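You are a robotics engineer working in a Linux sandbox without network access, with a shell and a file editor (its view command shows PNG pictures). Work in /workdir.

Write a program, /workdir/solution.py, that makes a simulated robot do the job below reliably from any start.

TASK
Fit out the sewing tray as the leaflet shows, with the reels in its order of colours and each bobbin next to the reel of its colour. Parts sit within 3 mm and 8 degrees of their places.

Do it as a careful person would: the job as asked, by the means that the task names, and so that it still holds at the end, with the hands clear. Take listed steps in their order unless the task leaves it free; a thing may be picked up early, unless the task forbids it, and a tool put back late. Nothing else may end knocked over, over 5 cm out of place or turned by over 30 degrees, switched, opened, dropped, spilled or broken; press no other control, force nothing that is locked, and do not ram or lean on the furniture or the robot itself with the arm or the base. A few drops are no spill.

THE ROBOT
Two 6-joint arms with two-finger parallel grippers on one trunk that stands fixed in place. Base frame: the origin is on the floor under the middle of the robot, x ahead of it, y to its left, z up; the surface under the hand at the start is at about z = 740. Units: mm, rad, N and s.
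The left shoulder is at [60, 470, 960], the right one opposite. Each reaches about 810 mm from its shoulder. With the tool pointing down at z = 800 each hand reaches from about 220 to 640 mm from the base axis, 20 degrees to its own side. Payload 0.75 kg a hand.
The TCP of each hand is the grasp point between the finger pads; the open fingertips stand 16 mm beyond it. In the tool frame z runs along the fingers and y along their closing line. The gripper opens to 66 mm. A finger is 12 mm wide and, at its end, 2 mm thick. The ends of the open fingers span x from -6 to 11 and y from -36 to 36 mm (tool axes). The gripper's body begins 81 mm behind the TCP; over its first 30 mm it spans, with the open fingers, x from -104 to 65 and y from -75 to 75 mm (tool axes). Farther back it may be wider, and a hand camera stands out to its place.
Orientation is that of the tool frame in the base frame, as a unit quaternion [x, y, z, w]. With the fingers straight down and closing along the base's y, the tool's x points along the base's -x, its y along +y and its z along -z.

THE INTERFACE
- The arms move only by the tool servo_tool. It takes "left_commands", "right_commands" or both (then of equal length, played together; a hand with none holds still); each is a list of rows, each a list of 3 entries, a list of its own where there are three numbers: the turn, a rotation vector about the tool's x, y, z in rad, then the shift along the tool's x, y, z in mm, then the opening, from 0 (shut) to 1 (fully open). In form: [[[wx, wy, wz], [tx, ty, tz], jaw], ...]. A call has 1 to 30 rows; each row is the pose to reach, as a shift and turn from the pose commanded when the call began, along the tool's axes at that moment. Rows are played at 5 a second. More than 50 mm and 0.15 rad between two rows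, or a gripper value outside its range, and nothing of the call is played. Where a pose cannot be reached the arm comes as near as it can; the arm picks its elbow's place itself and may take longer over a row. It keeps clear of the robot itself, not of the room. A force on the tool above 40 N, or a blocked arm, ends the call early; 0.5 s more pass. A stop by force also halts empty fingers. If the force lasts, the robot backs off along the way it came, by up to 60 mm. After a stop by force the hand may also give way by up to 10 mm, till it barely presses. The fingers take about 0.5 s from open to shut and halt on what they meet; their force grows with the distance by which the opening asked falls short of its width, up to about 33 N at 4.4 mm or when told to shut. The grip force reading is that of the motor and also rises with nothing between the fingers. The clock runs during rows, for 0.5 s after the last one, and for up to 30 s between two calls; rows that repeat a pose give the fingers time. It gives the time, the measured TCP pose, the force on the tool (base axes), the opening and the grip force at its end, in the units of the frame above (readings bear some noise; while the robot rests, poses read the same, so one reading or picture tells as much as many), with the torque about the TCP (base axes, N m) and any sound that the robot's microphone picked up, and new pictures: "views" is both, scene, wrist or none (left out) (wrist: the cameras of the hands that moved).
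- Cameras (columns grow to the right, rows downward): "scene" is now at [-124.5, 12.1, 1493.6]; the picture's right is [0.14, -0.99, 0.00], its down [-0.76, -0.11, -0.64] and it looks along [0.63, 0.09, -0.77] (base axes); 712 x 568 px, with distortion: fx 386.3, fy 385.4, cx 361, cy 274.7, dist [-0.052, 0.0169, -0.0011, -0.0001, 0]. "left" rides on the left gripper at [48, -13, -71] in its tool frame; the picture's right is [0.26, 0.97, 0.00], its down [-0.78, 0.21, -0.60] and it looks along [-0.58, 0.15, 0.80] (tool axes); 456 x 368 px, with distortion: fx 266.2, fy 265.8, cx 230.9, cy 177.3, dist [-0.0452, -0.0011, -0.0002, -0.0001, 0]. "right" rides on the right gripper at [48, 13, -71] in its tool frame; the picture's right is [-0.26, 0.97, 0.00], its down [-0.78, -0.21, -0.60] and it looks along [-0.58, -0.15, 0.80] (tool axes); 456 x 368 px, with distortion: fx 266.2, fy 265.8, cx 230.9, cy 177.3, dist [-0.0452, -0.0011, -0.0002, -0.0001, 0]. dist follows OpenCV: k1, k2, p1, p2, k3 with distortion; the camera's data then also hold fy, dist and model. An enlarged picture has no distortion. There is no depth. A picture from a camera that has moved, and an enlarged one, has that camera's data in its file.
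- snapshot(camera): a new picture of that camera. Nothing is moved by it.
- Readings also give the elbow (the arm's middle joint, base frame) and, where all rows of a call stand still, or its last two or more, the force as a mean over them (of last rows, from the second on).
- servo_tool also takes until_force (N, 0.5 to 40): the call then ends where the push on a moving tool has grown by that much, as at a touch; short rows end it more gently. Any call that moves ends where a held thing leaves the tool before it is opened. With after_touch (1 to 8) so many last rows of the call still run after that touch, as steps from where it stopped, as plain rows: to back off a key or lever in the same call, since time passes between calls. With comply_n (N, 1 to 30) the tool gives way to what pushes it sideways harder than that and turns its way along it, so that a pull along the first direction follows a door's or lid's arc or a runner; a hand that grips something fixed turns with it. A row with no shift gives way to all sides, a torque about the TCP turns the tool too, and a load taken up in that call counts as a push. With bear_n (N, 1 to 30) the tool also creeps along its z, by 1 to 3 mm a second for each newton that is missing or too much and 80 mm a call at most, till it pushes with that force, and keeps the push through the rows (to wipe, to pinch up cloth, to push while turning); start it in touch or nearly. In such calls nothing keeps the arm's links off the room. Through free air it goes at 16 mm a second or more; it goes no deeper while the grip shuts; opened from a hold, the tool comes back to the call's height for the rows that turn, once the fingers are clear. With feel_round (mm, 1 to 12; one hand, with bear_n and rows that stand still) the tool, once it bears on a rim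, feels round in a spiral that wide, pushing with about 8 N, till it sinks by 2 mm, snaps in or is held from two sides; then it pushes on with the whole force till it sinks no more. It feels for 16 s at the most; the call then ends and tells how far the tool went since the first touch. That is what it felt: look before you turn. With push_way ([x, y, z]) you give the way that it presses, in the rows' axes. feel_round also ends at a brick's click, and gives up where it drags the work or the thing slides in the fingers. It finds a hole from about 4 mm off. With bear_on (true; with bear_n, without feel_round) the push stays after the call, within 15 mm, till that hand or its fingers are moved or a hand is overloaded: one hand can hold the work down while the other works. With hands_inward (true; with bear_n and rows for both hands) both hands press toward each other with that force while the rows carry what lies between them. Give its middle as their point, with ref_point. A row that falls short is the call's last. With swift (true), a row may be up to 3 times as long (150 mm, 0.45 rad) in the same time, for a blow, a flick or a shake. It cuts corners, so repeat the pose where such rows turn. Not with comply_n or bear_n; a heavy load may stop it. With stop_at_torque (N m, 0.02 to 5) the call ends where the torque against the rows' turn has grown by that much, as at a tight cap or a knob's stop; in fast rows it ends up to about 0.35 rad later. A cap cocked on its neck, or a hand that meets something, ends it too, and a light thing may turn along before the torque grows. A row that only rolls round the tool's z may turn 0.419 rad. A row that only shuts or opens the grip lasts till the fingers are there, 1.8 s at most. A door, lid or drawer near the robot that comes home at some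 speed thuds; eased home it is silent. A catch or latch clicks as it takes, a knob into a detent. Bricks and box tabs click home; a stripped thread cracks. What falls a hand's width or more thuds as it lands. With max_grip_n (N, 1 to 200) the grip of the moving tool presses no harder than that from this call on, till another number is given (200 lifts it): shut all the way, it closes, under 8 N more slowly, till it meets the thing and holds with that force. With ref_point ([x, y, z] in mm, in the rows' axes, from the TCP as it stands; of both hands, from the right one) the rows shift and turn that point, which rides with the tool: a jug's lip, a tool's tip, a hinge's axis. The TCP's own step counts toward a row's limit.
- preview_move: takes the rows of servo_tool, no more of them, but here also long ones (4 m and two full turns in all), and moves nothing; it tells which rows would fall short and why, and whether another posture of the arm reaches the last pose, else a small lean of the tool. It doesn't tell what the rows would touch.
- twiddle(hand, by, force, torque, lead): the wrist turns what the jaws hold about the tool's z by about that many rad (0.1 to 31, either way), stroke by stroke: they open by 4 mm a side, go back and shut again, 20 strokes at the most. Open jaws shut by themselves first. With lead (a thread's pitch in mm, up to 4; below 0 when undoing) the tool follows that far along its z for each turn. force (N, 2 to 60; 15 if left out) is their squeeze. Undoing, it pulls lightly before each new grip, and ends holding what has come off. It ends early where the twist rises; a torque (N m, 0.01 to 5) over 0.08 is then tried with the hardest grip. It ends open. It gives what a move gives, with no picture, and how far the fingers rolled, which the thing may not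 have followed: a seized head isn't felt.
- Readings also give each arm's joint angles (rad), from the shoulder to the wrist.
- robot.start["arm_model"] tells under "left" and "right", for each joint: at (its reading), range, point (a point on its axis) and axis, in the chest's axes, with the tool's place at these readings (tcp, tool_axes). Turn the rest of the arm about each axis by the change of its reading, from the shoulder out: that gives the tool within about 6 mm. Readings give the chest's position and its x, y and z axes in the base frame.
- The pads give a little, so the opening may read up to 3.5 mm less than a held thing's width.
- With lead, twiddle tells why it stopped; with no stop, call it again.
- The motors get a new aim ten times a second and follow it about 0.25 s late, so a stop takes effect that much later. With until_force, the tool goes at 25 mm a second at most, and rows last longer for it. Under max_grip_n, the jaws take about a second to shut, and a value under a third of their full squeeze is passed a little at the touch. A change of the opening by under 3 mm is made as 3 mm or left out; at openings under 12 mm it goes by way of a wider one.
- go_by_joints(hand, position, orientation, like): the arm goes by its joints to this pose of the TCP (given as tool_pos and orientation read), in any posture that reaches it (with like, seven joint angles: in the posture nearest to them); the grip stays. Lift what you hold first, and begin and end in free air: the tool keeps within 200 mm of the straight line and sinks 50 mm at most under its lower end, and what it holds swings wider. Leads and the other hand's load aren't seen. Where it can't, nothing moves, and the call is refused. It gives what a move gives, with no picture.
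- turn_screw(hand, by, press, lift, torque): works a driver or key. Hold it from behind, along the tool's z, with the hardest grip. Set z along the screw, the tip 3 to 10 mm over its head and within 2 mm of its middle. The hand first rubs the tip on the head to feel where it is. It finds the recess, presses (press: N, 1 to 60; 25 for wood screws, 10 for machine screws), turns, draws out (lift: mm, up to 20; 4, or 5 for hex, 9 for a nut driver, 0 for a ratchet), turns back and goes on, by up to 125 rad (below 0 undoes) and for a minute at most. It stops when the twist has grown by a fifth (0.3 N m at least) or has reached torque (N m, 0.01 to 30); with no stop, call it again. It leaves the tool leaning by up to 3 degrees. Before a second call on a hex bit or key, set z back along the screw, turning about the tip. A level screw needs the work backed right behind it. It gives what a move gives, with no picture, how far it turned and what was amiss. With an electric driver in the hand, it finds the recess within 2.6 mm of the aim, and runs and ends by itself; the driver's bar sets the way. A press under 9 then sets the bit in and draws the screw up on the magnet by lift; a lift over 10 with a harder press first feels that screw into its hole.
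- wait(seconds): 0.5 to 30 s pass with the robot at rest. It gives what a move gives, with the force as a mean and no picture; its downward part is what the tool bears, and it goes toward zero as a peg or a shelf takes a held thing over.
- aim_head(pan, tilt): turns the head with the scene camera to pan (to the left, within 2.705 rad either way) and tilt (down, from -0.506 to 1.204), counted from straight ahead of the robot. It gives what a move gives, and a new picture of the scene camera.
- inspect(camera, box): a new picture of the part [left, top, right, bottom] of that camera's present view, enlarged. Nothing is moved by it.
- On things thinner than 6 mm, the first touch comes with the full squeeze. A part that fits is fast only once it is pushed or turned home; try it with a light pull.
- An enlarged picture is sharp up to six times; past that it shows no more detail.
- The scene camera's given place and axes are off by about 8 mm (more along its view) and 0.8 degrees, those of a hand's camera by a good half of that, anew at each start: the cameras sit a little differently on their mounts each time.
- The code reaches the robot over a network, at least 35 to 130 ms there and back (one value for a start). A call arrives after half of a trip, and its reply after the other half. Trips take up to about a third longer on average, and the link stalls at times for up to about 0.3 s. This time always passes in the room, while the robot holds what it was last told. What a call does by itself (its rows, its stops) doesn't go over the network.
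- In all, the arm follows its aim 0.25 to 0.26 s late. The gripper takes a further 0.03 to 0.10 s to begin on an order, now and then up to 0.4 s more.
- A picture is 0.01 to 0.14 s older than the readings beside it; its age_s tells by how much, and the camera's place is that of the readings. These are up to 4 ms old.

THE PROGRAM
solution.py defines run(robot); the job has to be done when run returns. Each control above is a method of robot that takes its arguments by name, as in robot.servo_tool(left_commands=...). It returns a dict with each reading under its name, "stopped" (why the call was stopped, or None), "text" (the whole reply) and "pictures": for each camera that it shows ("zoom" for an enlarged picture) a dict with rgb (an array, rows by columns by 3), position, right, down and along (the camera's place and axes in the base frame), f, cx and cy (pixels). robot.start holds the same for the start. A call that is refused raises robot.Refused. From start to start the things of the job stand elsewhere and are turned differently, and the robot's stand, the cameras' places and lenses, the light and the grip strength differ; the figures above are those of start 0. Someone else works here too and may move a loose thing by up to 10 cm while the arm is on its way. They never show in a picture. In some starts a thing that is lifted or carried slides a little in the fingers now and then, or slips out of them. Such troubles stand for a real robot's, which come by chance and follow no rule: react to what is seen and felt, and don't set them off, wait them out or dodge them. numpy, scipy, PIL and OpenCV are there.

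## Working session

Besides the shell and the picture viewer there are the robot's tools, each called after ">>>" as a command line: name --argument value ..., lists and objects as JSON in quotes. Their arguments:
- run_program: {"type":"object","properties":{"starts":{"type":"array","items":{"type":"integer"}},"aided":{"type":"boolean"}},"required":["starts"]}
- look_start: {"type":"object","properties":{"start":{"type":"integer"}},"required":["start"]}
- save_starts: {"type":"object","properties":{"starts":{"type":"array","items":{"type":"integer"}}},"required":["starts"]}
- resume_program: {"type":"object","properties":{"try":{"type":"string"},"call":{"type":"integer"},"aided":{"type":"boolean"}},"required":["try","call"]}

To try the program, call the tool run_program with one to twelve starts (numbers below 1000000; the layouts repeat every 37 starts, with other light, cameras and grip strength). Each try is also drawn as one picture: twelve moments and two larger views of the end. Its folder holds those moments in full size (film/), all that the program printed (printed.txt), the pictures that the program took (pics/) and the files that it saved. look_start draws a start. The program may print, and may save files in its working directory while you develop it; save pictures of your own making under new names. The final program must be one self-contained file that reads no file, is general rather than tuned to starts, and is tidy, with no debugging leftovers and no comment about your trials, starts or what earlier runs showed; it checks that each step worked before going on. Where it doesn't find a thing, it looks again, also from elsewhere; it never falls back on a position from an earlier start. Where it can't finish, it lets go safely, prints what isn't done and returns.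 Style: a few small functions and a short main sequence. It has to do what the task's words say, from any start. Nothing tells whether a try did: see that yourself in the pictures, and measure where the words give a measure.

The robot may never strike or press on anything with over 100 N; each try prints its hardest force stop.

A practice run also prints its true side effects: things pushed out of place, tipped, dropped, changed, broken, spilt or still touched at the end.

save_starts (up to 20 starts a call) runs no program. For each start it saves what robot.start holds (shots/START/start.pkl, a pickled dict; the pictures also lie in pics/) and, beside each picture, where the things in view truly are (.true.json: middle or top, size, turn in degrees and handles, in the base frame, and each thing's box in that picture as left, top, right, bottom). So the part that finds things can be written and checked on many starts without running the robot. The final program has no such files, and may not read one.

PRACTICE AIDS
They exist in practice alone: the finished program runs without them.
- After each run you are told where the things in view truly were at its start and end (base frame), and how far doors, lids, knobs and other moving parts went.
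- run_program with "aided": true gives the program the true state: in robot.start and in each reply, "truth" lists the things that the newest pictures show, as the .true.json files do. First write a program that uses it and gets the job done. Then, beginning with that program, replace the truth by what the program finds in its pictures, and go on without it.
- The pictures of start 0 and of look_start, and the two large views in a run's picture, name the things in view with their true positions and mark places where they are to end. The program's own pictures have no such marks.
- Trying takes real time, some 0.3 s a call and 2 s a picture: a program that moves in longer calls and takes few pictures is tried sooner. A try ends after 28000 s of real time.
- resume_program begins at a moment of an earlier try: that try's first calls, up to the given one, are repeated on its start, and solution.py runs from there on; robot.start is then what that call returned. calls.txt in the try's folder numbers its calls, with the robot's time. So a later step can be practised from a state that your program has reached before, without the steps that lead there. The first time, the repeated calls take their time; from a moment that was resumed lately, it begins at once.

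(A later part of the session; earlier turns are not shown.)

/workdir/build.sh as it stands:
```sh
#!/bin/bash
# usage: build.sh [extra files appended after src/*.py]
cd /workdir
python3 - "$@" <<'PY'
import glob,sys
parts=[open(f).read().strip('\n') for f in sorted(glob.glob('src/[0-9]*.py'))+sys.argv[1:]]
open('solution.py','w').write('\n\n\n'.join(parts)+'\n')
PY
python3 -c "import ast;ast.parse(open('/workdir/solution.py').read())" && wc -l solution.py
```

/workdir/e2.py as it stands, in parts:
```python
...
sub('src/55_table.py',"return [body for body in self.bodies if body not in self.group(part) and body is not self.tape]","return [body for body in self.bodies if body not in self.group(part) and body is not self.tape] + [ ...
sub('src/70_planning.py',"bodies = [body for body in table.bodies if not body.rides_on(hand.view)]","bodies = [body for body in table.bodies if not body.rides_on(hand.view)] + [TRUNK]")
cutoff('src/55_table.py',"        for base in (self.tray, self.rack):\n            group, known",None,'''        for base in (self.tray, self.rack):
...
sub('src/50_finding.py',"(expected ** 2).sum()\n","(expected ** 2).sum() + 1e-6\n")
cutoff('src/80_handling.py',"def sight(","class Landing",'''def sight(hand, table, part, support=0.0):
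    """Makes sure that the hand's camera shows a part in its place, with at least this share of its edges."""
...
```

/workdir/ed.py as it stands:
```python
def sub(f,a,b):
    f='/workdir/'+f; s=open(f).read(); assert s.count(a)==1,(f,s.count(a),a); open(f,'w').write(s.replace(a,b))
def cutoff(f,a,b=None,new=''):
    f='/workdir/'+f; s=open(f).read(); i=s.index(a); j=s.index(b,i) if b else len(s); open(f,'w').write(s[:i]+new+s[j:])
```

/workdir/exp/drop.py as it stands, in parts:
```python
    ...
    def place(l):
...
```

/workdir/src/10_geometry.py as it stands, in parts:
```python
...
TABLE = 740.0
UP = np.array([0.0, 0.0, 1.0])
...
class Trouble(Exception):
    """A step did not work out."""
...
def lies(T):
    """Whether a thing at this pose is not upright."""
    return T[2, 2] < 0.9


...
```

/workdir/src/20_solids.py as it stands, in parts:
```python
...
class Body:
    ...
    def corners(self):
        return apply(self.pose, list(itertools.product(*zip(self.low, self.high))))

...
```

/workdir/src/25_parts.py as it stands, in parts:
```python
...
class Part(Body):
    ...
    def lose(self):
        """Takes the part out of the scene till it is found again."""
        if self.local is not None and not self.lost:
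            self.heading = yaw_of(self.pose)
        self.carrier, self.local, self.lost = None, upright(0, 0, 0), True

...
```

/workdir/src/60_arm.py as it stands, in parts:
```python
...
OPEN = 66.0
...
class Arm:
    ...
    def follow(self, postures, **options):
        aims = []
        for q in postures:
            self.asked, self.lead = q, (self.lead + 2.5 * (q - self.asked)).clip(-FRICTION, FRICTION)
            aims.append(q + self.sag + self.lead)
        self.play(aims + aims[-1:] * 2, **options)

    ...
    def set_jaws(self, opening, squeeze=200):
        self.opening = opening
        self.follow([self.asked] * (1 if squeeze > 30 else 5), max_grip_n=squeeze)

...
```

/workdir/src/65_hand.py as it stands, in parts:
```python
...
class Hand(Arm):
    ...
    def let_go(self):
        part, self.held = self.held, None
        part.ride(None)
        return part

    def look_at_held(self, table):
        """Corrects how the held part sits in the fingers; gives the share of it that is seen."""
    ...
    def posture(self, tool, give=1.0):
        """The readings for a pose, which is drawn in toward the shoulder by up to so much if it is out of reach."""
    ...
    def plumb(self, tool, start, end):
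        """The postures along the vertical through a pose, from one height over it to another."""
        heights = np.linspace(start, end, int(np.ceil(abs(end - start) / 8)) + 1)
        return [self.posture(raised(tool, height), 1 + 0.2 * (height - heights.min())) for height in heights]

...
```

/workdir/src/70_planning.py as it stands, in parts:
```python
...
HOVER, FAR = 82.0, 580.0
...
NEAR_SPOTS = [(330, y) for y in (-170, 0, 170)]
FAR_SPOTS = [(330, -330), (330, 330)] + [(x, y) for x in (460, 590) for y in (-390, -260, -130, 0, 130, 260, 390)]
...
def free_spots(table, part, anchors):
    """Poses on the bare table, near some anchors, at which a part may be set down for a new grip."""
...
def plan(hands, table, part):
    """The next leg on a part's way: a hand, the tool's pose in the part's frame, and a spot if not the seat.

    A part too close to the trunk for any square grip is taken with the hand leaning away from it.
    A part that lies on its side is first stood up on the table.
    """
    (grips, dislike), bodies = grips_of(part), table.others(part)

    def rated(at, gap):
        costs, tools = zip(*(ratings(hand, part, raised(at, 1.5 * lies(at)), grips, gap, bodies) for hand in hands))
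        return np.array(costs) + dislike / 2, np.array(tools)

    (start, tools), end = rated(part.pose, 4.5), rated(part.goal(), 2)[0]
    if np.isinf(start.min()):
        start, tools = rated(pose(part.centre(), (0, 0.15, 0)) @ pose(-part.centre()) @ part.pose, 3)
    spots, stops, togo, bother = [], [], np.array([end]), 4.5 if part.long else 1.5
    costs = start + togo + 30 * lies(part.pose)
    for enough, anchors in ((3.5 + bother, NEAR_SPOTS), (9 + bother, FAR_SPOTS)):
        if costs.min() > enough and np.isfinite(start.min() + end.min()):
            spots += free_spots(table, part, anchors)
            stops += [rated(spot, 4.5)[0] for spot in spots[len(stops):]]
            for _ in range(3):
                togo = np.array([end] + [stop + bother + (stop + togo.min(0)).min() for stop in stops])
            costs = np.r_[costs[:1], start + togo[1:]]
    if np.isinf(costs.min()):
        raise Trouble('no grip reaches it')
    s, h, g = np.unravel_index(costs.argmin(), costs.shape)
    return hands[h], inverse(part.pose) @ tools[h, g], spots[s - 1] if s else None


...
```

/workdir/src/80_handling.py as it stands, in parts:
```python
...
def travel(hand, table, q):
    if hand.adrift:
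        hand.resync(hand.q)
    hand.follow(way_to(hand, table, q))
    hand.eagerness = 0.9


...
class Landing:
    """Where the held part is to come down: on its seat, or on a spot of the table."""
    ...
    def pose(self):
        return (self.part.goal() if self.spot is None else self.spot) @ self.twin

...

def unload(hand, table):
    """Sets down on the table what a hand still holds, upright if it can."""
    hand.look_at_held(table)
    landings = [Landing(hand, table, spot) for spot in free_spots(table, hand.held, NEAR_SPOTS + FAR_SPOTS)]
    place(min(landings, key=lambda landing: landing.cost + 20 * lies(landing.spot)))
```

```bash
cd /workdir; for s in 0 1; do grep -h "RIB\|TROUBLE" runs/027_start$s/trace.txt | cut -d' ' -f3- | tr '\n' ';'; echo; done; grep -h "reach" runs/027_start0/trace.txt | awk '{print $NF}' | uniq | head -12 | tr '\n' ' '; echo; grep "PLAN\|DROP\|RELEASED\|TROUBLE\|moved" runs/027_start2/trace.txt | grep -v "moved tray\|moved rack" | sed 's/ [0-9]*s\]/]/; s/cost [0-9.]* //' | cut -c1-150 | head -50
```

```text
RIB 2 miss [-0.44 -2.2 ] aside 2.0;RIB 3 miss [-0.97  0.1 ] aside 0.1;RIB 5 miss [-1.47 -1.13] aside 1.1;RIB 2 miss [0.73 1.25] aside 1.3;RIB 3 miss [-0.55 -0.68] aside 0.7;RIB 5 miss [0.3  0.15] aside 0.1;RIB 2 miss [-0.31  0.31] aside -0.3;RIB 3 miss [-0.4   1.62] aside 1.6;RIB 5 miss [ 1.11 -0.51] aside 0.5;RIB 2 miss [-0.17  0.79] aside 0.8;RIB 3 miss [-0.76 -0.83] aside 0.8;RIB 5 miss [-0.44  1.42] aside 1.4;
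RIB 2 miss [0.96 0.4 ] aside 0.4;RIB 3 miss [ 0.19 -0.35] aside 0.4;RIB 5 miss [0.13 0.01] aside 0.0;RIB 2 miss [-0.28 -1.13] aside 1.1;RIB 3 miss [ 0.28 -0.21] aside -0.2;RIB 5 miss [-0.53  0.13] aside -0.1;RIB 2 miss [ 0.56 -0.69] aside -0.7;RIB 3 miss [ 0.62 -0.49] aside 0.5;RIB 5 miss [-0.08 -0.71] aside -0.7;RIB 2 miss [0.14 0.03] aside -0.0;RIB 3 miss [-0.14 -0.1 ] aside -0.1;RIB 5 miss [ 0.47 -0.16] aside 0.2;
59.0 44.2 59.0 44.2 59.3 44.2 59.3 44.5 59.3 44.5 59.3 44.5 
[27] PLAN red reel left tilt -30 grip [-0.    0.   35.44] from [395.74  88.08 740.  ] 
[41] DROP red reel [457.29 265.67 836.2 ]
[44] DROPPED [([425.0, 150.0, 753.0], 90), ([537.0, 85.0, 761.0], 0), ([525.0, 142.0, 761.0], 0), ([567.0, 225.0, 761.0], 0)]
[44] TROUBLE dropped on purpose
[53]    moved red reel 0.0 0.0 0.0 | 0 0 0 -> 419.9 127.2 753.4 | -1015 1321 1015 
[53] PLAN red reel left tilt 50 grip [-1.5   0.   35.49] from [419.91 127.15 753.4 ] VIA [395. 210.]
[77]     RELEASED red reel 1.9 1.2 0.0 | -0 0 0 False
[86]    moved red reel 0.0 0.0 0.0 | 0 0 0 -> 395.9 209.1 740.0 | -0 0 0 
[86] PLAN red reel left tilt 30 grip [ 0.   -0.   35.44] from [395.9  209.14 740.  ] 
[114]     RELEASED red reel -0.0 0.0 0.0 | -0 0 0 True
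[114] PLAN blue reel right tilt 45 grip [-0.   -0.   35.57] from [536.13  81.43 740.  ] 
[129] DROP blue reel [394.39  94.34 834.77]
[132] DROPPED [([576.0, 19.0, 769.0], 0), ([339.0, 73.0, 761.0], 180), ([638.0, 218.0, 761.0], 0), ([525.0, 142.0, 761.0], 0), ([567.0, 225.0, 761.0],
[132] TROUBLE dropped on purpose
[142]    moved blue reel 0.0 0.0 0.0 | 0 0 0 -> 338.7 71.1 740.0 | 0 0 -0 
[142] PLAN blue reel right tilt 30 grip [-0.   -0.   35.44] from [338.65  71.06 740.  ] 
[174]     RELEASED blue reel -0.0 0.0 0.0 | -0 0 0 True
[174] PLAN rail right tilt -25 grip [ 0.   -0.   27.28] from [319.03 146.08 740.  ] 
[200]     RELEASED rail -0.0 0.0 0.0 | 0 0 0 True
[200] PLAN red bobbin left tilt -20 grip [-0.    0.   10.07] from [392.91 159.51 740.  ] 
[215] DROP red bobbin [457.57 269.32 833.69]
[218] DROPPED [([522.0, -52.0, 769.0], 0), ([448.0, 266.0, 746.0], 0), ([555.0, 319.0, 746.0], 0), ([474.0, 191.0, 746.0], 0), ([443.0, 113.0, 746.0],
[218] TROUBLE dropped on purpose
[227]    moved red bobbin 0.0 0.0 0.0 | 0 0 0 -> 447.4 263.8 740.0 | 0 -0 -0 
[227] PLAN red bobbin left tilt 20 grip [ 0.   -0.   10.07] from [447.44 263.8  740.  ] 
[253]     RELEASED red bobbin -0.0 0.0 0.0 | -0 -0 -0 True
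[253] PLAN blue bobbin left tilt -30 grip [-0.   -0.   10.44] from [555.62 316.01 740.  ] 
[266] DROP blue bobbin [457.82 266.99 835.9 ]
[269] DROPPED [([522.0, -52.0, 769.0], 0), ([517.0, 16.0, 786.0], 0), ([452.0, 292.0, 750.0], 90), ([474.0, 191.0, 746.0], 0), ([443.0, 113.0, 746.0],
[269] TROUBLE dropped on purpose
[278]    moved blue bobbin 0.0 0.0 0.0 | 0 0 0 -> 453.6 283.3 750.1 | -1410 1065 1410 
[278] PLAN blue bobbin left tilt -90 grip [-1.5  -0.    6.01] from [453.6  283.25 750.1 ] VIA [332.  174.8]
[300]     RELEASED blue bobbin -0.0 0.8 0.2 | -4 -0 -0 False
[309]    moved blue bobbin 0.0 0.0 0.0 | 0 0 0 -> 332.3 176.1 750.1 | -825 1409 825 
[309] PLAN blue bobbin left tilt -90 grip [-1.5  -0.    6.01] from [332.33 176.09 750.1 ] VIA [332.  174.8]
[332]     RELEASED blue bobbin -0.0 -1.4 0.4 | -6 -0 -0 False
[341]    moved blue bobbin 0.0 0.0 0.0 | 0 0 0 -> 334.4 174.4 750.1 | -824 1409 824 
[341] PLAN blue bobbin left tilt -90 grip [-1.5  -0.    6.01] from [334.45 174.35 750.1 ] VIA [332.  174.8]
[364]     RELEASED blue bobbin 0.0 1.9 0.7 | -6 -0 -0 False
[373]    moved blue bobbin 0.0 0.0 0.0 | 0 0 0 -> 331.4 176.3 750.1 | -823 1409 823 
[373] PLAN blue bobbin left tilt -90 grip [-1.5  -0.    6.01] from [331.38 176.27 750.1 ] VIA [332.  174.8]
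[398]     RELEASED blue bobbin 0.0 -2.5 0.7 | -7 0 -0 False
[407]    moved blue bobbin 0.0 0.0 0.0 | 0 0 0 -> 335.1 173.9 750.1 | -826 1408 826 
[407] PLAN blue bobbin left tilt -90 grip [-1.5  -0.    6.01] from [335.14 173.85 750.1 ] VIA [332.  174.8]
[430]     RELEASED blue bobbin 0.0 1.3 -0.0 | -5 -0 -0 False
[439]    moved blue bobbin 0.0 0.0 0.0 | 0 0 0 -> 330.3 175.3 750.1 | -823 1409 823 
[439] PLAN blue bobbin left tilt -90 grip [-1.5  -0.    6.01] from [330.34 175.28 750.1 ] VIA [332.  174.8]
[463]     RELEASED blue bobbin -0.0 -3.3 0.6 | -10 -0 -0 False
[472]    moved blue bobbin 0.0 0.0 0.0 | 0 0 0 -> 336.0 173.2 750.1 | -826 1408 826 
[472] PLAN blue bobbin left tilt -90 grip [-1.5  -0.    6.01] from [335.97 173.15 750.1 ] VIA [332.  174.8]
```

```bash
cd /workdir && for s in 2 4; do grep "PLAN\|DROPPED\|TROUBLE\|moved" runs/027_start$s/trace.txt | grep -v "moved tray\|moved rack\|bobbin\|reel\|on purpose" | sed 's/ [0-9]*s\]/]/; s/cost [0-9.]* //; s/0.0 0.0 0.0 | 0 0 0 //' | awk '{k=$2 $3; n[k]++; if (n[k]<=4 || $3=="block" && n[k]<=7) print}' | cut -c1-140; done | tail -52
```

```text
[44] DROPPED [([425.0, 150.0, 753.0], 90), ([537.0, 85.0, 761.0], 0), ([525.0, 142.0, 761.0], 0), ([567.0, 225.0, 761.0], 0)]
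[132] DROPPED [([576.0, 19.0, 769.0], 0), ([339.0, 73.0, 761.0], 180), ([638.0, 218.0, 761.0], 0), ([525.0, 142.0, 761.0], 0), ([567.0, 225.
[174] PLAN rail right tilt -25 grip [ 0.   -0.   27.28] from [319.03 146.08 740.  ] 
[218] DROPPED [([522.0, -52.0, 769.0], 0), ([448.0, 266.0, 746.0], 0), ([555.0, 319.0, 746.0], 0), ([474.0, 191.0, 746.0], 0), ([443.0, 113.
[269] DROPPED [([522.0, -52.0, 769.0], 0), ([517.0, 16.0, 786.0], 0), ([452.0, 292.0, 750.0], 90), ([474.0, 191.0, 746.0], 0), ([443.0, 113.
[760] PLAN canister right tilt -10 grip [ 0.   -0.   39.48] from [ 411.76 -362.94  740.  ] 
[776] DROPPED []
[785]    moved canister -> 320.2 -360.4 762.7 | 1592 906 -1592 
[785] PLAN canister right tilt -90 grip [-1.5  -0.   24.25] from [ 320.18 -360.36  762.7 ] VIA [322.87  51.01]
[817]    moved canister -> 317.8 48.6 762.7 | 813 1414 -813 
[817] PLAN canister left tilt 90 grip [-1.5  -0.   24.26] from [317.76  48.56 762.7 ] VIA [322.87  51.01]
[848]    moved canister -> 328.6 54.2 762.7 | 819 1411 -819 
[848] PLAN canister left tilt 90 grip [-1.5  -0.   24.25] from [328.6   54.23 762.7 ] VIA [322.87  51.01]
[879]    moved canister -> 317.1 47.6 762.7 | 817 1412 -817 
[27] PLAN pincushion right tilt -25 grip [ 0.   -0.   34.28] from [ 583.68 -224.37  740.  ] 
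[44] DROPPED [([459.0, -496.0, 763.0], 90)]
[52]    moved pincushion -> 448.5 -519.6 763.0 | -636 1476 636 
[52] PLAN pincushion right tilt 90 grip [-1.5   0.   25.36] from [ 448.54 -519.56  763.  ] VIA [ 322.32 -308.04]
[84]    moved pincushion -> 319.3 -308.1 763.0 | 814 1413 -814 
[84] PLAN pincushion right tilt 90 grip [-1.5   0.   25.36] from [ 319.33 -308.12  763.  ] VIA [ 322.32 -308.04]
[116]    moved pincushion -> 326.1 -305.2 763.0 | 810 1415 -810 
[116] PLAN pincushion right tilt 90 grip [-1.5  -0.   25.35] from [ 326.09 -305.23  763.  ] VIA [ 322.32 -308.04]
[148]    moved pincushion -> 325.3 -306.5 763.0 | 814 1413 -814 
[533] PLAN ribbon right tilt -20 grip [-0.   -0.   36.07] from [348.75 -88.38 740.  ] 
[548] DROPPED []
[557]    moved ribbon -> 610.5 -441.8 762.5 | -1581 917 1581 
[557] PLAN ribbon right tilt 90 grip [-1.5  -0.   21.26] from [ 610.45 -441.78  762.5 ] VIA [ 384.37 -281.59]
[590]    moved ribbon -> 405.0 -317.8 762.5 | -1589 909 1589 
[590] PLAN ribbon right tilt -90 grip [-1.5   0.   21.26] from [ 405.   -317.83  762.5 ] VIA [ 384.37 -281.59]
[623]    moved ribbon -> 405.0 -317.7 762.5 | -1586 912 1586 
[623] PLAN ribbon right tilt -90 grip [-1.5   0.   21.26] from [ 405.05 -317.74  762.5 ] VIA [ 384.37 -281.59]
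[656]    moved ribbon -> 405.5 -318.8 762.5 | -1596 903 1596 
[1054] PLAN block right tilt -10 grip [ 0.   -0.   32.98] from [ 344.45 -225.99  740.  ] 
[1069] DROPPED []
[1078]    moved block -> 483.9 -429.8 740.0 | 0 0 2208 
[1078] PLAN block right tilt -10 grip [ 0.   -0.   32.98] from [ 483.88 -429.81  740.  ] 
[1080] TROUBLE it is not where it should be
[1088] PLAN block right tilt 10 grip [ 0.    0.   32.98] from [ 483.88 -429.81  740.  ] 
[1090] TROUBLE it is not where it should be
[1116] PLAN block right tilt 10 grip [-0.    0.   32.98] from [ 483.88 -429.81  740.  ] 
[1120] TROUBLE it is not where it should be
[1130] PLAN block right tilt -30 grip [ 0.   -0.   33.94] from [ 483.88 -429.81  740.  ] 
[1135] TROUBLE it is not where it should be
[1145] PLAN block right tilt -30 grip [ 0.    0.   33.94] from [ 483.88 -429.81  740.  ] 
[1156] TROUBLE the fingers did not close on it
[1166]    moved block 483.9 -429.8 740.0 | 0 0 2208 -> 487.9 -439.0 740.0 | 0 -0 -893 
```

```bash
cd /workdir && python3 - <<'EOF'
from ed import *
sub('src/70_planning.py', """                togo = np.array([end] + [stop + bother + (stop + togo.min(0)).min() for stop in stops])
""", """                togo = np.array([end] + [stop + bother + (stop + togo[int(lies(spot)):]).min(initial=np.inf)
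                                         for spot, stop in zip(spots, stops)])
""")
cutoff('src/80_handling.py', "def unload(hand, table):", None, '''def unload(hand, table):
    """Sets down on the table what a hand still holds, upright if it can, and else anyhow."""
    part = hand.held
    hand.look_at_held(table)
    landings = [Landing(hand, table, spot) for spot in free_spots(table, part, NEAR_SPOTS + FAR_SPOTS)]
    landing = min(landings, key=lambda landing: landing.cost + 20 * lies(landing.spot))
    if part.failures < 7 and np.isfinite(landing.cost):
        return place(landing)
    tool = pose(landing.spot[:3, 3] + HOVER * UP) @ pose((0, 0, 30), (0, np.pi, 0))
    travel(hand, table, hand.posture(tool, 20))
    try:
        hand.follow(hand.plumb(tool, 0, -min(HOVER + 12, part.corners()[:, 2].min() - TABLE)), until_force=25)
    finally:
        if hand.held:
            hand.let_go().lose()
        hand.set_jaws(OPEN)
    raise Trouble('it was set down anyhow')
''')
EOF
sed -i 's/^MODES=.*/MODES={0:["canister","pincushion","ribbon"],1:["block","thimble","needle case"],2:["red reel","blue reel","red bobbin","blue bobbin","green bobbin"],4:["block","thimble","needle case"],/' exp/drop.py; sed -i "s/^       5:.*/       5:['canister','pincushion','ribbon'],7:['pincushion'],8:['canister'],9:['red reel']}/" exp/drop.py; ./build.sh exp/trace.py exp/drop.py
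```

```text
2141 solution.py
```

>>> run_program --starts '[0,1,2,4]' --aided true

```text
start 0: the program ran to its end; ended at 522 s after 249 calls; force stops 0; side effects: none; picture: runs/028_start0/film.png
truly, at the start (base frame, mm): sewing tray middle [480.0, 100.0, 761.0], turned -91.0 degrees; long divider middle [364.0, 67.0, 757.0], turned -84.0 degrees; short divider middle [284.0, 59.0, 757.0], turned -84.0 degrees; short divider middle [324.0, 63.0, 757.0], turned -84.0 degrees; bobbin rail middle [346.0, 525.0, 761.0], turned -167.0 degrees; cotton reel middle [410.0, 390.0, 761.0], turned 17.0 degrees; wound bobbin middle [308.0, 262.0, 746.0], turned 93.0 degrees; cotton reel middle [620.0, 275.0, 761.0], turned -129.0 degrees; wound bobbin middle [587.0, 490.0, 746.0], turned -151.0 degrees; cotton reel middle [538.0, 439.0, 761.0], turned 149.0 degrees; wound bobbin middle [555.0, 307.0, 746.0], turned -76.0 degrees; cotton reel middle [616.0, 222.0, 761.0], turned -99.0 degrees; wound bobbin middle [376.0, 294.0, 746.0], turned 25.0 degrees; cotton reel middle [520.0, 359.0, 761.0], turned 148.0 degrees; wound bobbin middle [269.0, 333.0, 746.0], turned 115.0 degrees; pincushion middle [300.0, -249.0, 765.0], turned 45.0 degrees
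truly, at the end (base frame, mm): sewing tray middle [480.0, 100.0, 761.0], turned -91.0 degrees; long divider middle [364.0, 67.0, 757.0], turned -84.0 degrees; short divider middle [284.0, 59.0, 757.0], turned -84.0 degrees; short divider middle [324.0, 63.0, 757.0], turned -84.0 degrees; cotton reel middle [410.0, 390.0, 761.0], turned 17.0 degrees; wound bobbin middle [308.0, 262.0, 746.0], turned 93.0 degrees; cotton reel middle [620.0, 275.0, 761.0], turned -129.0 degrees; wound bobbin middle [555.0, 307.0, 746.0], turned -76.0 degrees; cotton reel middle [616.0, 222.0, 761.0], turned -99.0 degrees; wound bobbin middle [376.0, 294.0, 746.0], turned 25.0 degrees; pincushion middle [618.0, -279.0, 763.0], turned 50.0 degrees; button canister middle [507.0, -17.0, 772.0], turned -45.0 degrees; ribbon roll middle [450.0, 43.0, 769.0], turned 53.0 degrees; tool block middle [366.0, -240.0, 765.0], turned 20.0 degrees; brass thimble middle [386.0, -137.0, 751.0], turned 66.0 degrees; needle case middle [506.0, -125.0, 771.0], turned -92.0 degrees
pincushion: dropped on purpose
pincushion: no grip reaches it
canister: dropped on purpose
ribbon: dropped on purpose
pincushion: no grip reaches it
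pincushion: no grip reaches it
pincushion: no grip reaches it
pincushion: no grip reaches it
Not done: long divider, short divider, short divider, red reel, blue reel, yellow reel, green reel, purple reel, rail, red bobbin, blue bobbin, yellow bobbin, green bobbin, purple bobbin, pincushion, block, thimble, needle case

start 1: the program ran to its end; ended at 437 s after 207 calls; force stops 1, the hardest at 40 N; side effects: none; picture: runs/028_start1/film.png
truly, at the start (base frame, mm): sewing tray middle [485.0, -60.0, 761.0], turned -94.0 degrees; long divider middle [365.0, 69.0, 757.0], turned -97.0 degrees; short divider middle [285.0, 79.0, 757.0], turned -97.0 degrees; short divider middle [325.0, 74.0, 757.0], turned -97.0 degrees; bobbin rail middle [451.0, 510.0, 761.0], turned 21.0 degrees; cotton reel middle [474.0, 290.0, 761.0], turned -95.0 degrees; wound bobbin middle [505.0, 152.0, 746.0], turned 59.0 degrees; cotton reel middle [621.0, 173.0, 761.0], turned -4.0 degrees; wound bobbin middle [427.0, 348.0, 746.0], turned 100.0 degrees; cotton reel middle [547.0, 345.0, 761.0], turned -10.0 degrees; wound bobbin middle [308.0, 272.0, 746.0], turned 133.0 degrees; cotton reel middle [568.0, 192.0, 761.0], turned -177.0 degrees; wound bobbin middle [433.0, 148.0, 746.0], turned -153.0 degrees; cotton reel middle [664.0, 232.0, 761.0], turned 172.0 degrees; wound bobbin middle [305.0, 346.0, 746.0], turned 124.0 degrees; pincushion middle [630.0, -87.0, 765.0], turned -100.0 degrees
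truly, at the end (base frame, mm): sewing tray middle [485.0, -60.0, 761.0], turned -94.0 degrees; long divider middle [365.0, 69.0, 757.0], turned -97.0 degrees; short divider middle [285.0, 79.0, 757.0], turned -97.0 degrees; short divider middle [325.0, 74.0, 757.0], turned -97.0 degrees; cotton reel middle [474.0, 290.0, 761.0], turned -95.0 degrees; wound bobbin middle [505.0, 152.0, 746.0], turned 59.0 degrees; cotton reel middle [621.0, 173.0, 761.0], turned -4.0 degrees; cotton reel middle [547.0, 345.0, 761.0], turned -10.0 degrees; cotton reel middle [568.0, 192.0, 761.0], turned -177.0 degrees; wound bobbin middle [433.0, 148.0, 746.0], turned -153.0 degrees; pincushion middle [630.0, -87.0, 765.0], turned -100.0 degrees; button canister middle [613.0, -256.0, 764.0], turned -107.0 degrees; ribbon roll middle [343.0, -161.0, 761.0], turned -87.0 degrees; tool block middle [455.0, -265.0, 760.0], turned 90.0 degrees; brass thimble middle [358.0, -239.0, 751.0], turned -153.0 degrees; needle case middle [281.0, -221.0, 771.0], turned -112.0 degrees
block: dropped on purpose
block: the arm stopped: stopped in row 5 (right hand): the force on the tool passed its limit at 40 N (the readings are from after the stop); the commanded pose is now the measured one
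block: no grip reaches it
block: no grip reaches it
block: no grip reaches it
block: no grip reaches it
Not done: long divider, short divider, short divider, red reel, blue reel, yellow reel, green reel, purple reel, rail, red bobbin, blue bobbin, yellow bobbin, green bobbin, purple bobbin, pincushion, canister, ribbon, block, thimble, needle case

start 2: the program ran to its end; ended at 790 s after 403 calls; force stops 0; side effects: none; picture: runs/028_start2/film.png
truly, at the start (base frame, mm): sewing tray middle [556.0, -110.0, 761.0], turned -86.0 degrees; long divider middle [382.0, -166.0, 757.0], turned -77.0 degrees; short divider middle [304.0, -184.0, 757.0], turned -77.0 degrees; short divider middle [343.0, -175.0, 757.0], turned -77.0 degrees; bobbin rail middle [322.0, 148.0, 761.0], turned -100.0 degrees; cotton reel middle [397.0, 90.0, 761.0], turned -142.0 degrees; wound bobbin middle [394.0, 162.0, 746.0], turned -89.0 degrees; cotton reel middle [537.0, 85.0, 761.0], turned 19.0 degrees; wound bobbin middle [555.0, 319.0, 746.0], turned -107.0 degrees; cotton reel middle [638.0, 218.0, 761.0], turned -60.0 degrees; wound bobbin middle [474.0, 191.0, 746.0], turned -14.0 degrees; cotton reel middle [525.0, 142.0, 761.0], turned 78.0 degrees; wound bobbin middle [443.0, 113.0, 746.0], turned -170.0 degrees; cotton reel middle [567.0, 225.0, 761.0], turned -123.0 degrees; wound bobbin middle [385.0, 267.0, 746.0], turned 63.0 degrees; pincushion middle [291.0, -518.0, 765.0], turned -129.0 degrees
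truly, at the end (base frame, mm): sewing tray middle [555.0, -110.0, 761.0], turned -86.0 degrees; long divider middle [382.0, -166.0, 757.0], turned -77.0 degrees; short divider middle [304.0, -184.0, 757.0], turned -77.0 degrees; short divider middle [343.0, -175.0, 757.0], turned -77.0 degrees; bobbin rail middle [520.0, -53.0, 769.0], turned -86.0 degrees; cotton reel middle [576.0, 20.0, 769.0], turned 26.0 degrees; wound bobbin middle [515.0, 15.0, 786.0], turned -24.0 degrees; cotton reel middle [578.0, -13.0, 769.0], turned -52.0 degrees; wound bobbin middle [517.0, -19.0, 786.0], turned -42.0 degrees; wound bobbin middle [522.0, -87.0, 786.0], turned -92.0 degrees; pincushion middle [291.0, -518.0, 765.0], turned -129.0 degrees; button canister middle [415.0, -360.0, 764.0], turned -57.0 degrees; ribbon roll middle [367.0, -435.0, 761.0], turned -167.0 degrees; tool block middle [512.0, -498.0, 765.0], turned 78.0 degrees; brass thimble middle [422.0, 7.0, 751.0], turned -66.0 degrees; needle case middle [655.0, -324.0, 771.0], turned -122.0 degrees
red reel: dropped on purpose
blue reel: dropped on purpose
red bobbin: dropped on purpose
blue bobbin: dropped on purpose
green bobbin: dropped on purpose
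Not done: long divider, short divider, short divider, yellow reel, green reel, purple reel, yellow bobbin, purple bobbin, pincushion, canister, ribbon, block, thimble, needle case

start 4: the program ran to its end; ended at 619 s after 322 calls; force stops 0; side effects: none; picture: runs/028_start4/film.png
truly, at the start (base frame, mm): sewing tray middle [549.0, 20.0, 761.0], turned -94.0 degrees; long divider middle [367.0, 110.0, 757.0], turned -88.0 degrees; short divider middle [287.0, 107.0, 757.0], turned -88.0 degrees; short divider middle [327.0, 109.0, 757.0], turned -88.0 degrees; bobbin rail middle [320.0, 325.0, 761.0], turned -96.0 degrees; cotton reel middle [500.0, 275.0, 761.0], turned -90.0 degrees; wound bobbin middle [415.0, 249.0, 746.0], turned 58.0 degrees; cotton reel middle [635.0, 282.0, 761.0], turned -45.0 degrees; wound bobbin middle [568.0, 478.0, 746.0], turned -91.0 degrees; cotton reel middle [741.0, 318.0, 761.0], turned 45.0 degrees; wound bobbin middle [563.0, 369.0, 746.0], turned -167.0 degrees; cotton reel middle [438.0, 193.0, 761.0], turned -140.0 degrees; wound bobbin middle [427.0, 294.0, 746.0], turned -71.0 degrees; cotton reel middle [688.0, 242.0, 761.0], turned -30.0 degrees; wound bobbin middle [475.0, 421.0, 746.0], turned 98.0 degrees; pincushion middle [576.0, -219.0, 765.0], turned -142.0 degrees
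truly, at the end (base frame, mm): sewing tray middle [549.0, 20.0, 761.0], turned -94.0 degrees; long divider middle [367.0, 110.0, 757.0], turned -88.0 degrees; short divider middle [287.0, 107.0, 757.0], turned -88.0 degrees; short divider middle [327.0, 109.0, 757.0], turned -88.0 degrees; bobbin rail middle [320.0, 325.0, 761.0], turned -96.0 degrees; cotton reel middle [500.0, 275.0, 761.0], turned -90.0 degrees; wound bobbin middle [415.0, 249.0, 746.0], turned 58.0 degrees; cotton reel middle [429.0, 195.0, 761.0], turned -154.0 degrees; wound bobbin middle [427.0, 294.0, 746.0], turned -71.0 degrees; cotton reel middle [688.0, 242.0, 761.0], turned -30.0 degrees; pincushion middle [576.0, -219.0, 765.0], turned -142.0 degrees; button canister middle [497.0, -219.0, 764.0], turned 11.0 degrees; ribbon roll middle [342.0, -84.0, 761.0], turned -174.0 degrees; tool block middle [511.0, -96.0, 773.0], turned -94.0 degrees; brass thimble middle [499.0, -82.0, 795.0], turned 14.0 degrees; needle case middle [521.0, -107.0, 789.0], turned -166.0 degrees
block: dropped on purpose
thimble: dropped on purpose
needle case: dropped on purpose
Not done: long divider, short divider, short divider, red reel, blue reel, yellow reel, green reel, purple reel, rail, red bobbin, blue bobbin, yellow bobbin, green bobbin, purple bobbin, pincushion, canister, ribbon
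```

```bash
cd /workdir && ls && ls src && wc -l src/*.py && cat build.sh
```

```text
at.py
build.sh
core.py
dev.py
devshapes.py
e1.py
e2.py
ed.py
exp
explib.py
lk.py
lz.py
old
pics
runs
shapefit.py
shots
solution.py
src
st.py
start0
sv.py
t1.py
t10.py
t11.py
t12.py
t13.py
t14.py
t15.py
t16.py
t17.py
t18.py
t19.py
t2.py
t20.py
t21.py
t22.py
t23.py
t24.py
t25.py
t26.py
t27.py
t28.py
t29.py
t3.py
t4.py
t40.py
t41.py
t42.py
t43.py
t44.py
t45.py
t46.py
t47.py
t48.py
t49.py
t5.py
t50.py
t51.py
t52.py
t53.py
t54.py
t55.py
t56.py
t57.py
t58.py
t59.py
t6.py
t60.py
t61.py
t62.py
t63.py
t64.py
t65.py
t7.py
t8.py
t9.py
tr.sh
trace.txt
tt.py
v
10_geometry.py
20_solids.py
25_parts.py
30_vision.py
40_kinematics.py
50_finding.py
55_table.py
60_arm.py
65_hand.py
70_planning.py
80_handling.py
90_main.py
   80 src/10_geometry.py
  168 src/20_solids.py
  167 src/25_parts.py
  289 src/30_vision.py
   63 src/40_kinematics.py
  166 src/50_finding.py
  166 src/55_table.py
   80 src/60_arm.py
  213 src/65_hand.py
  207 src/70_planning.py
  301 src/80_handling.py
   50 src/90_main.py
 1950 total
#!/bin/bash
# usage: build.sh [extra files appended after src/*.py]
cd /workdir
python3 - "$@" <<'PY'
import glob,sys
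parts=[open(f).read().strip('\n') for f in sorted(glob.glob('src/[0-9]*.py'))+sys.argv[1:]]
open('solution.py','w').write('\n\n\n'.join(parts)+'\n')
PY
python3 -c "import ast;ast.parse(open('/workdir/solution.py').read())" && wc -l solution.py
```

```bash
cd /workdir && cat src/90_main.py
```

```text
# ---------------------------------------------------------------- the job

def advance(hands, table, part):
    """Does the next thing that it takes to get a part seated."""
    for hand in hands:
        if hand.held:
            return unload(hand, table)
    for hand in hands:
        if not hand.calibrated:
            make_way(hands, table, hand)
            calibrate(hand, table)
    distance = wanted_pull(hands, table, part)
    hold = distance and plan_pull(hands, table)
    if hold:
        draw_tray(hands, table, *hold, distance)
    else:
        carry(hands, table, part)


def fit_out(hands, table):
    """Seats the parts step by step, till a look over the table finds none left that can be seated."""
    checked = False
    while True:
        part = next((hand.held for hand in hands if hand.held), None) or next_part(hands, table)
        if part and part.failures < 9:
            try:
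                checked = False
                advance(hands, table, part)
                continue
            except MISHAPS as trouble:
                part.failures += 1
                print(f'{part.name}: {trouble}')
                for hand in hands:
                    hand.calibrated &= part.failures != 3
        elif checked:
            return
        take_stock(hands, table)
        checked = True


def run(robot):
    hands = [Hand(robot, side) for side in SIDE]
    for hand in hands:
        hand.resync(parked(hand.side))
    table = survey(robot)
    if not table:
        print('Not done: the tray, the rack and the leaflet were not all found')
        return
    fit_out(hands, table)
    print('Not done:', ', '.join(part.name for part in table.parts if not part.seated()) or 'nothing')
```

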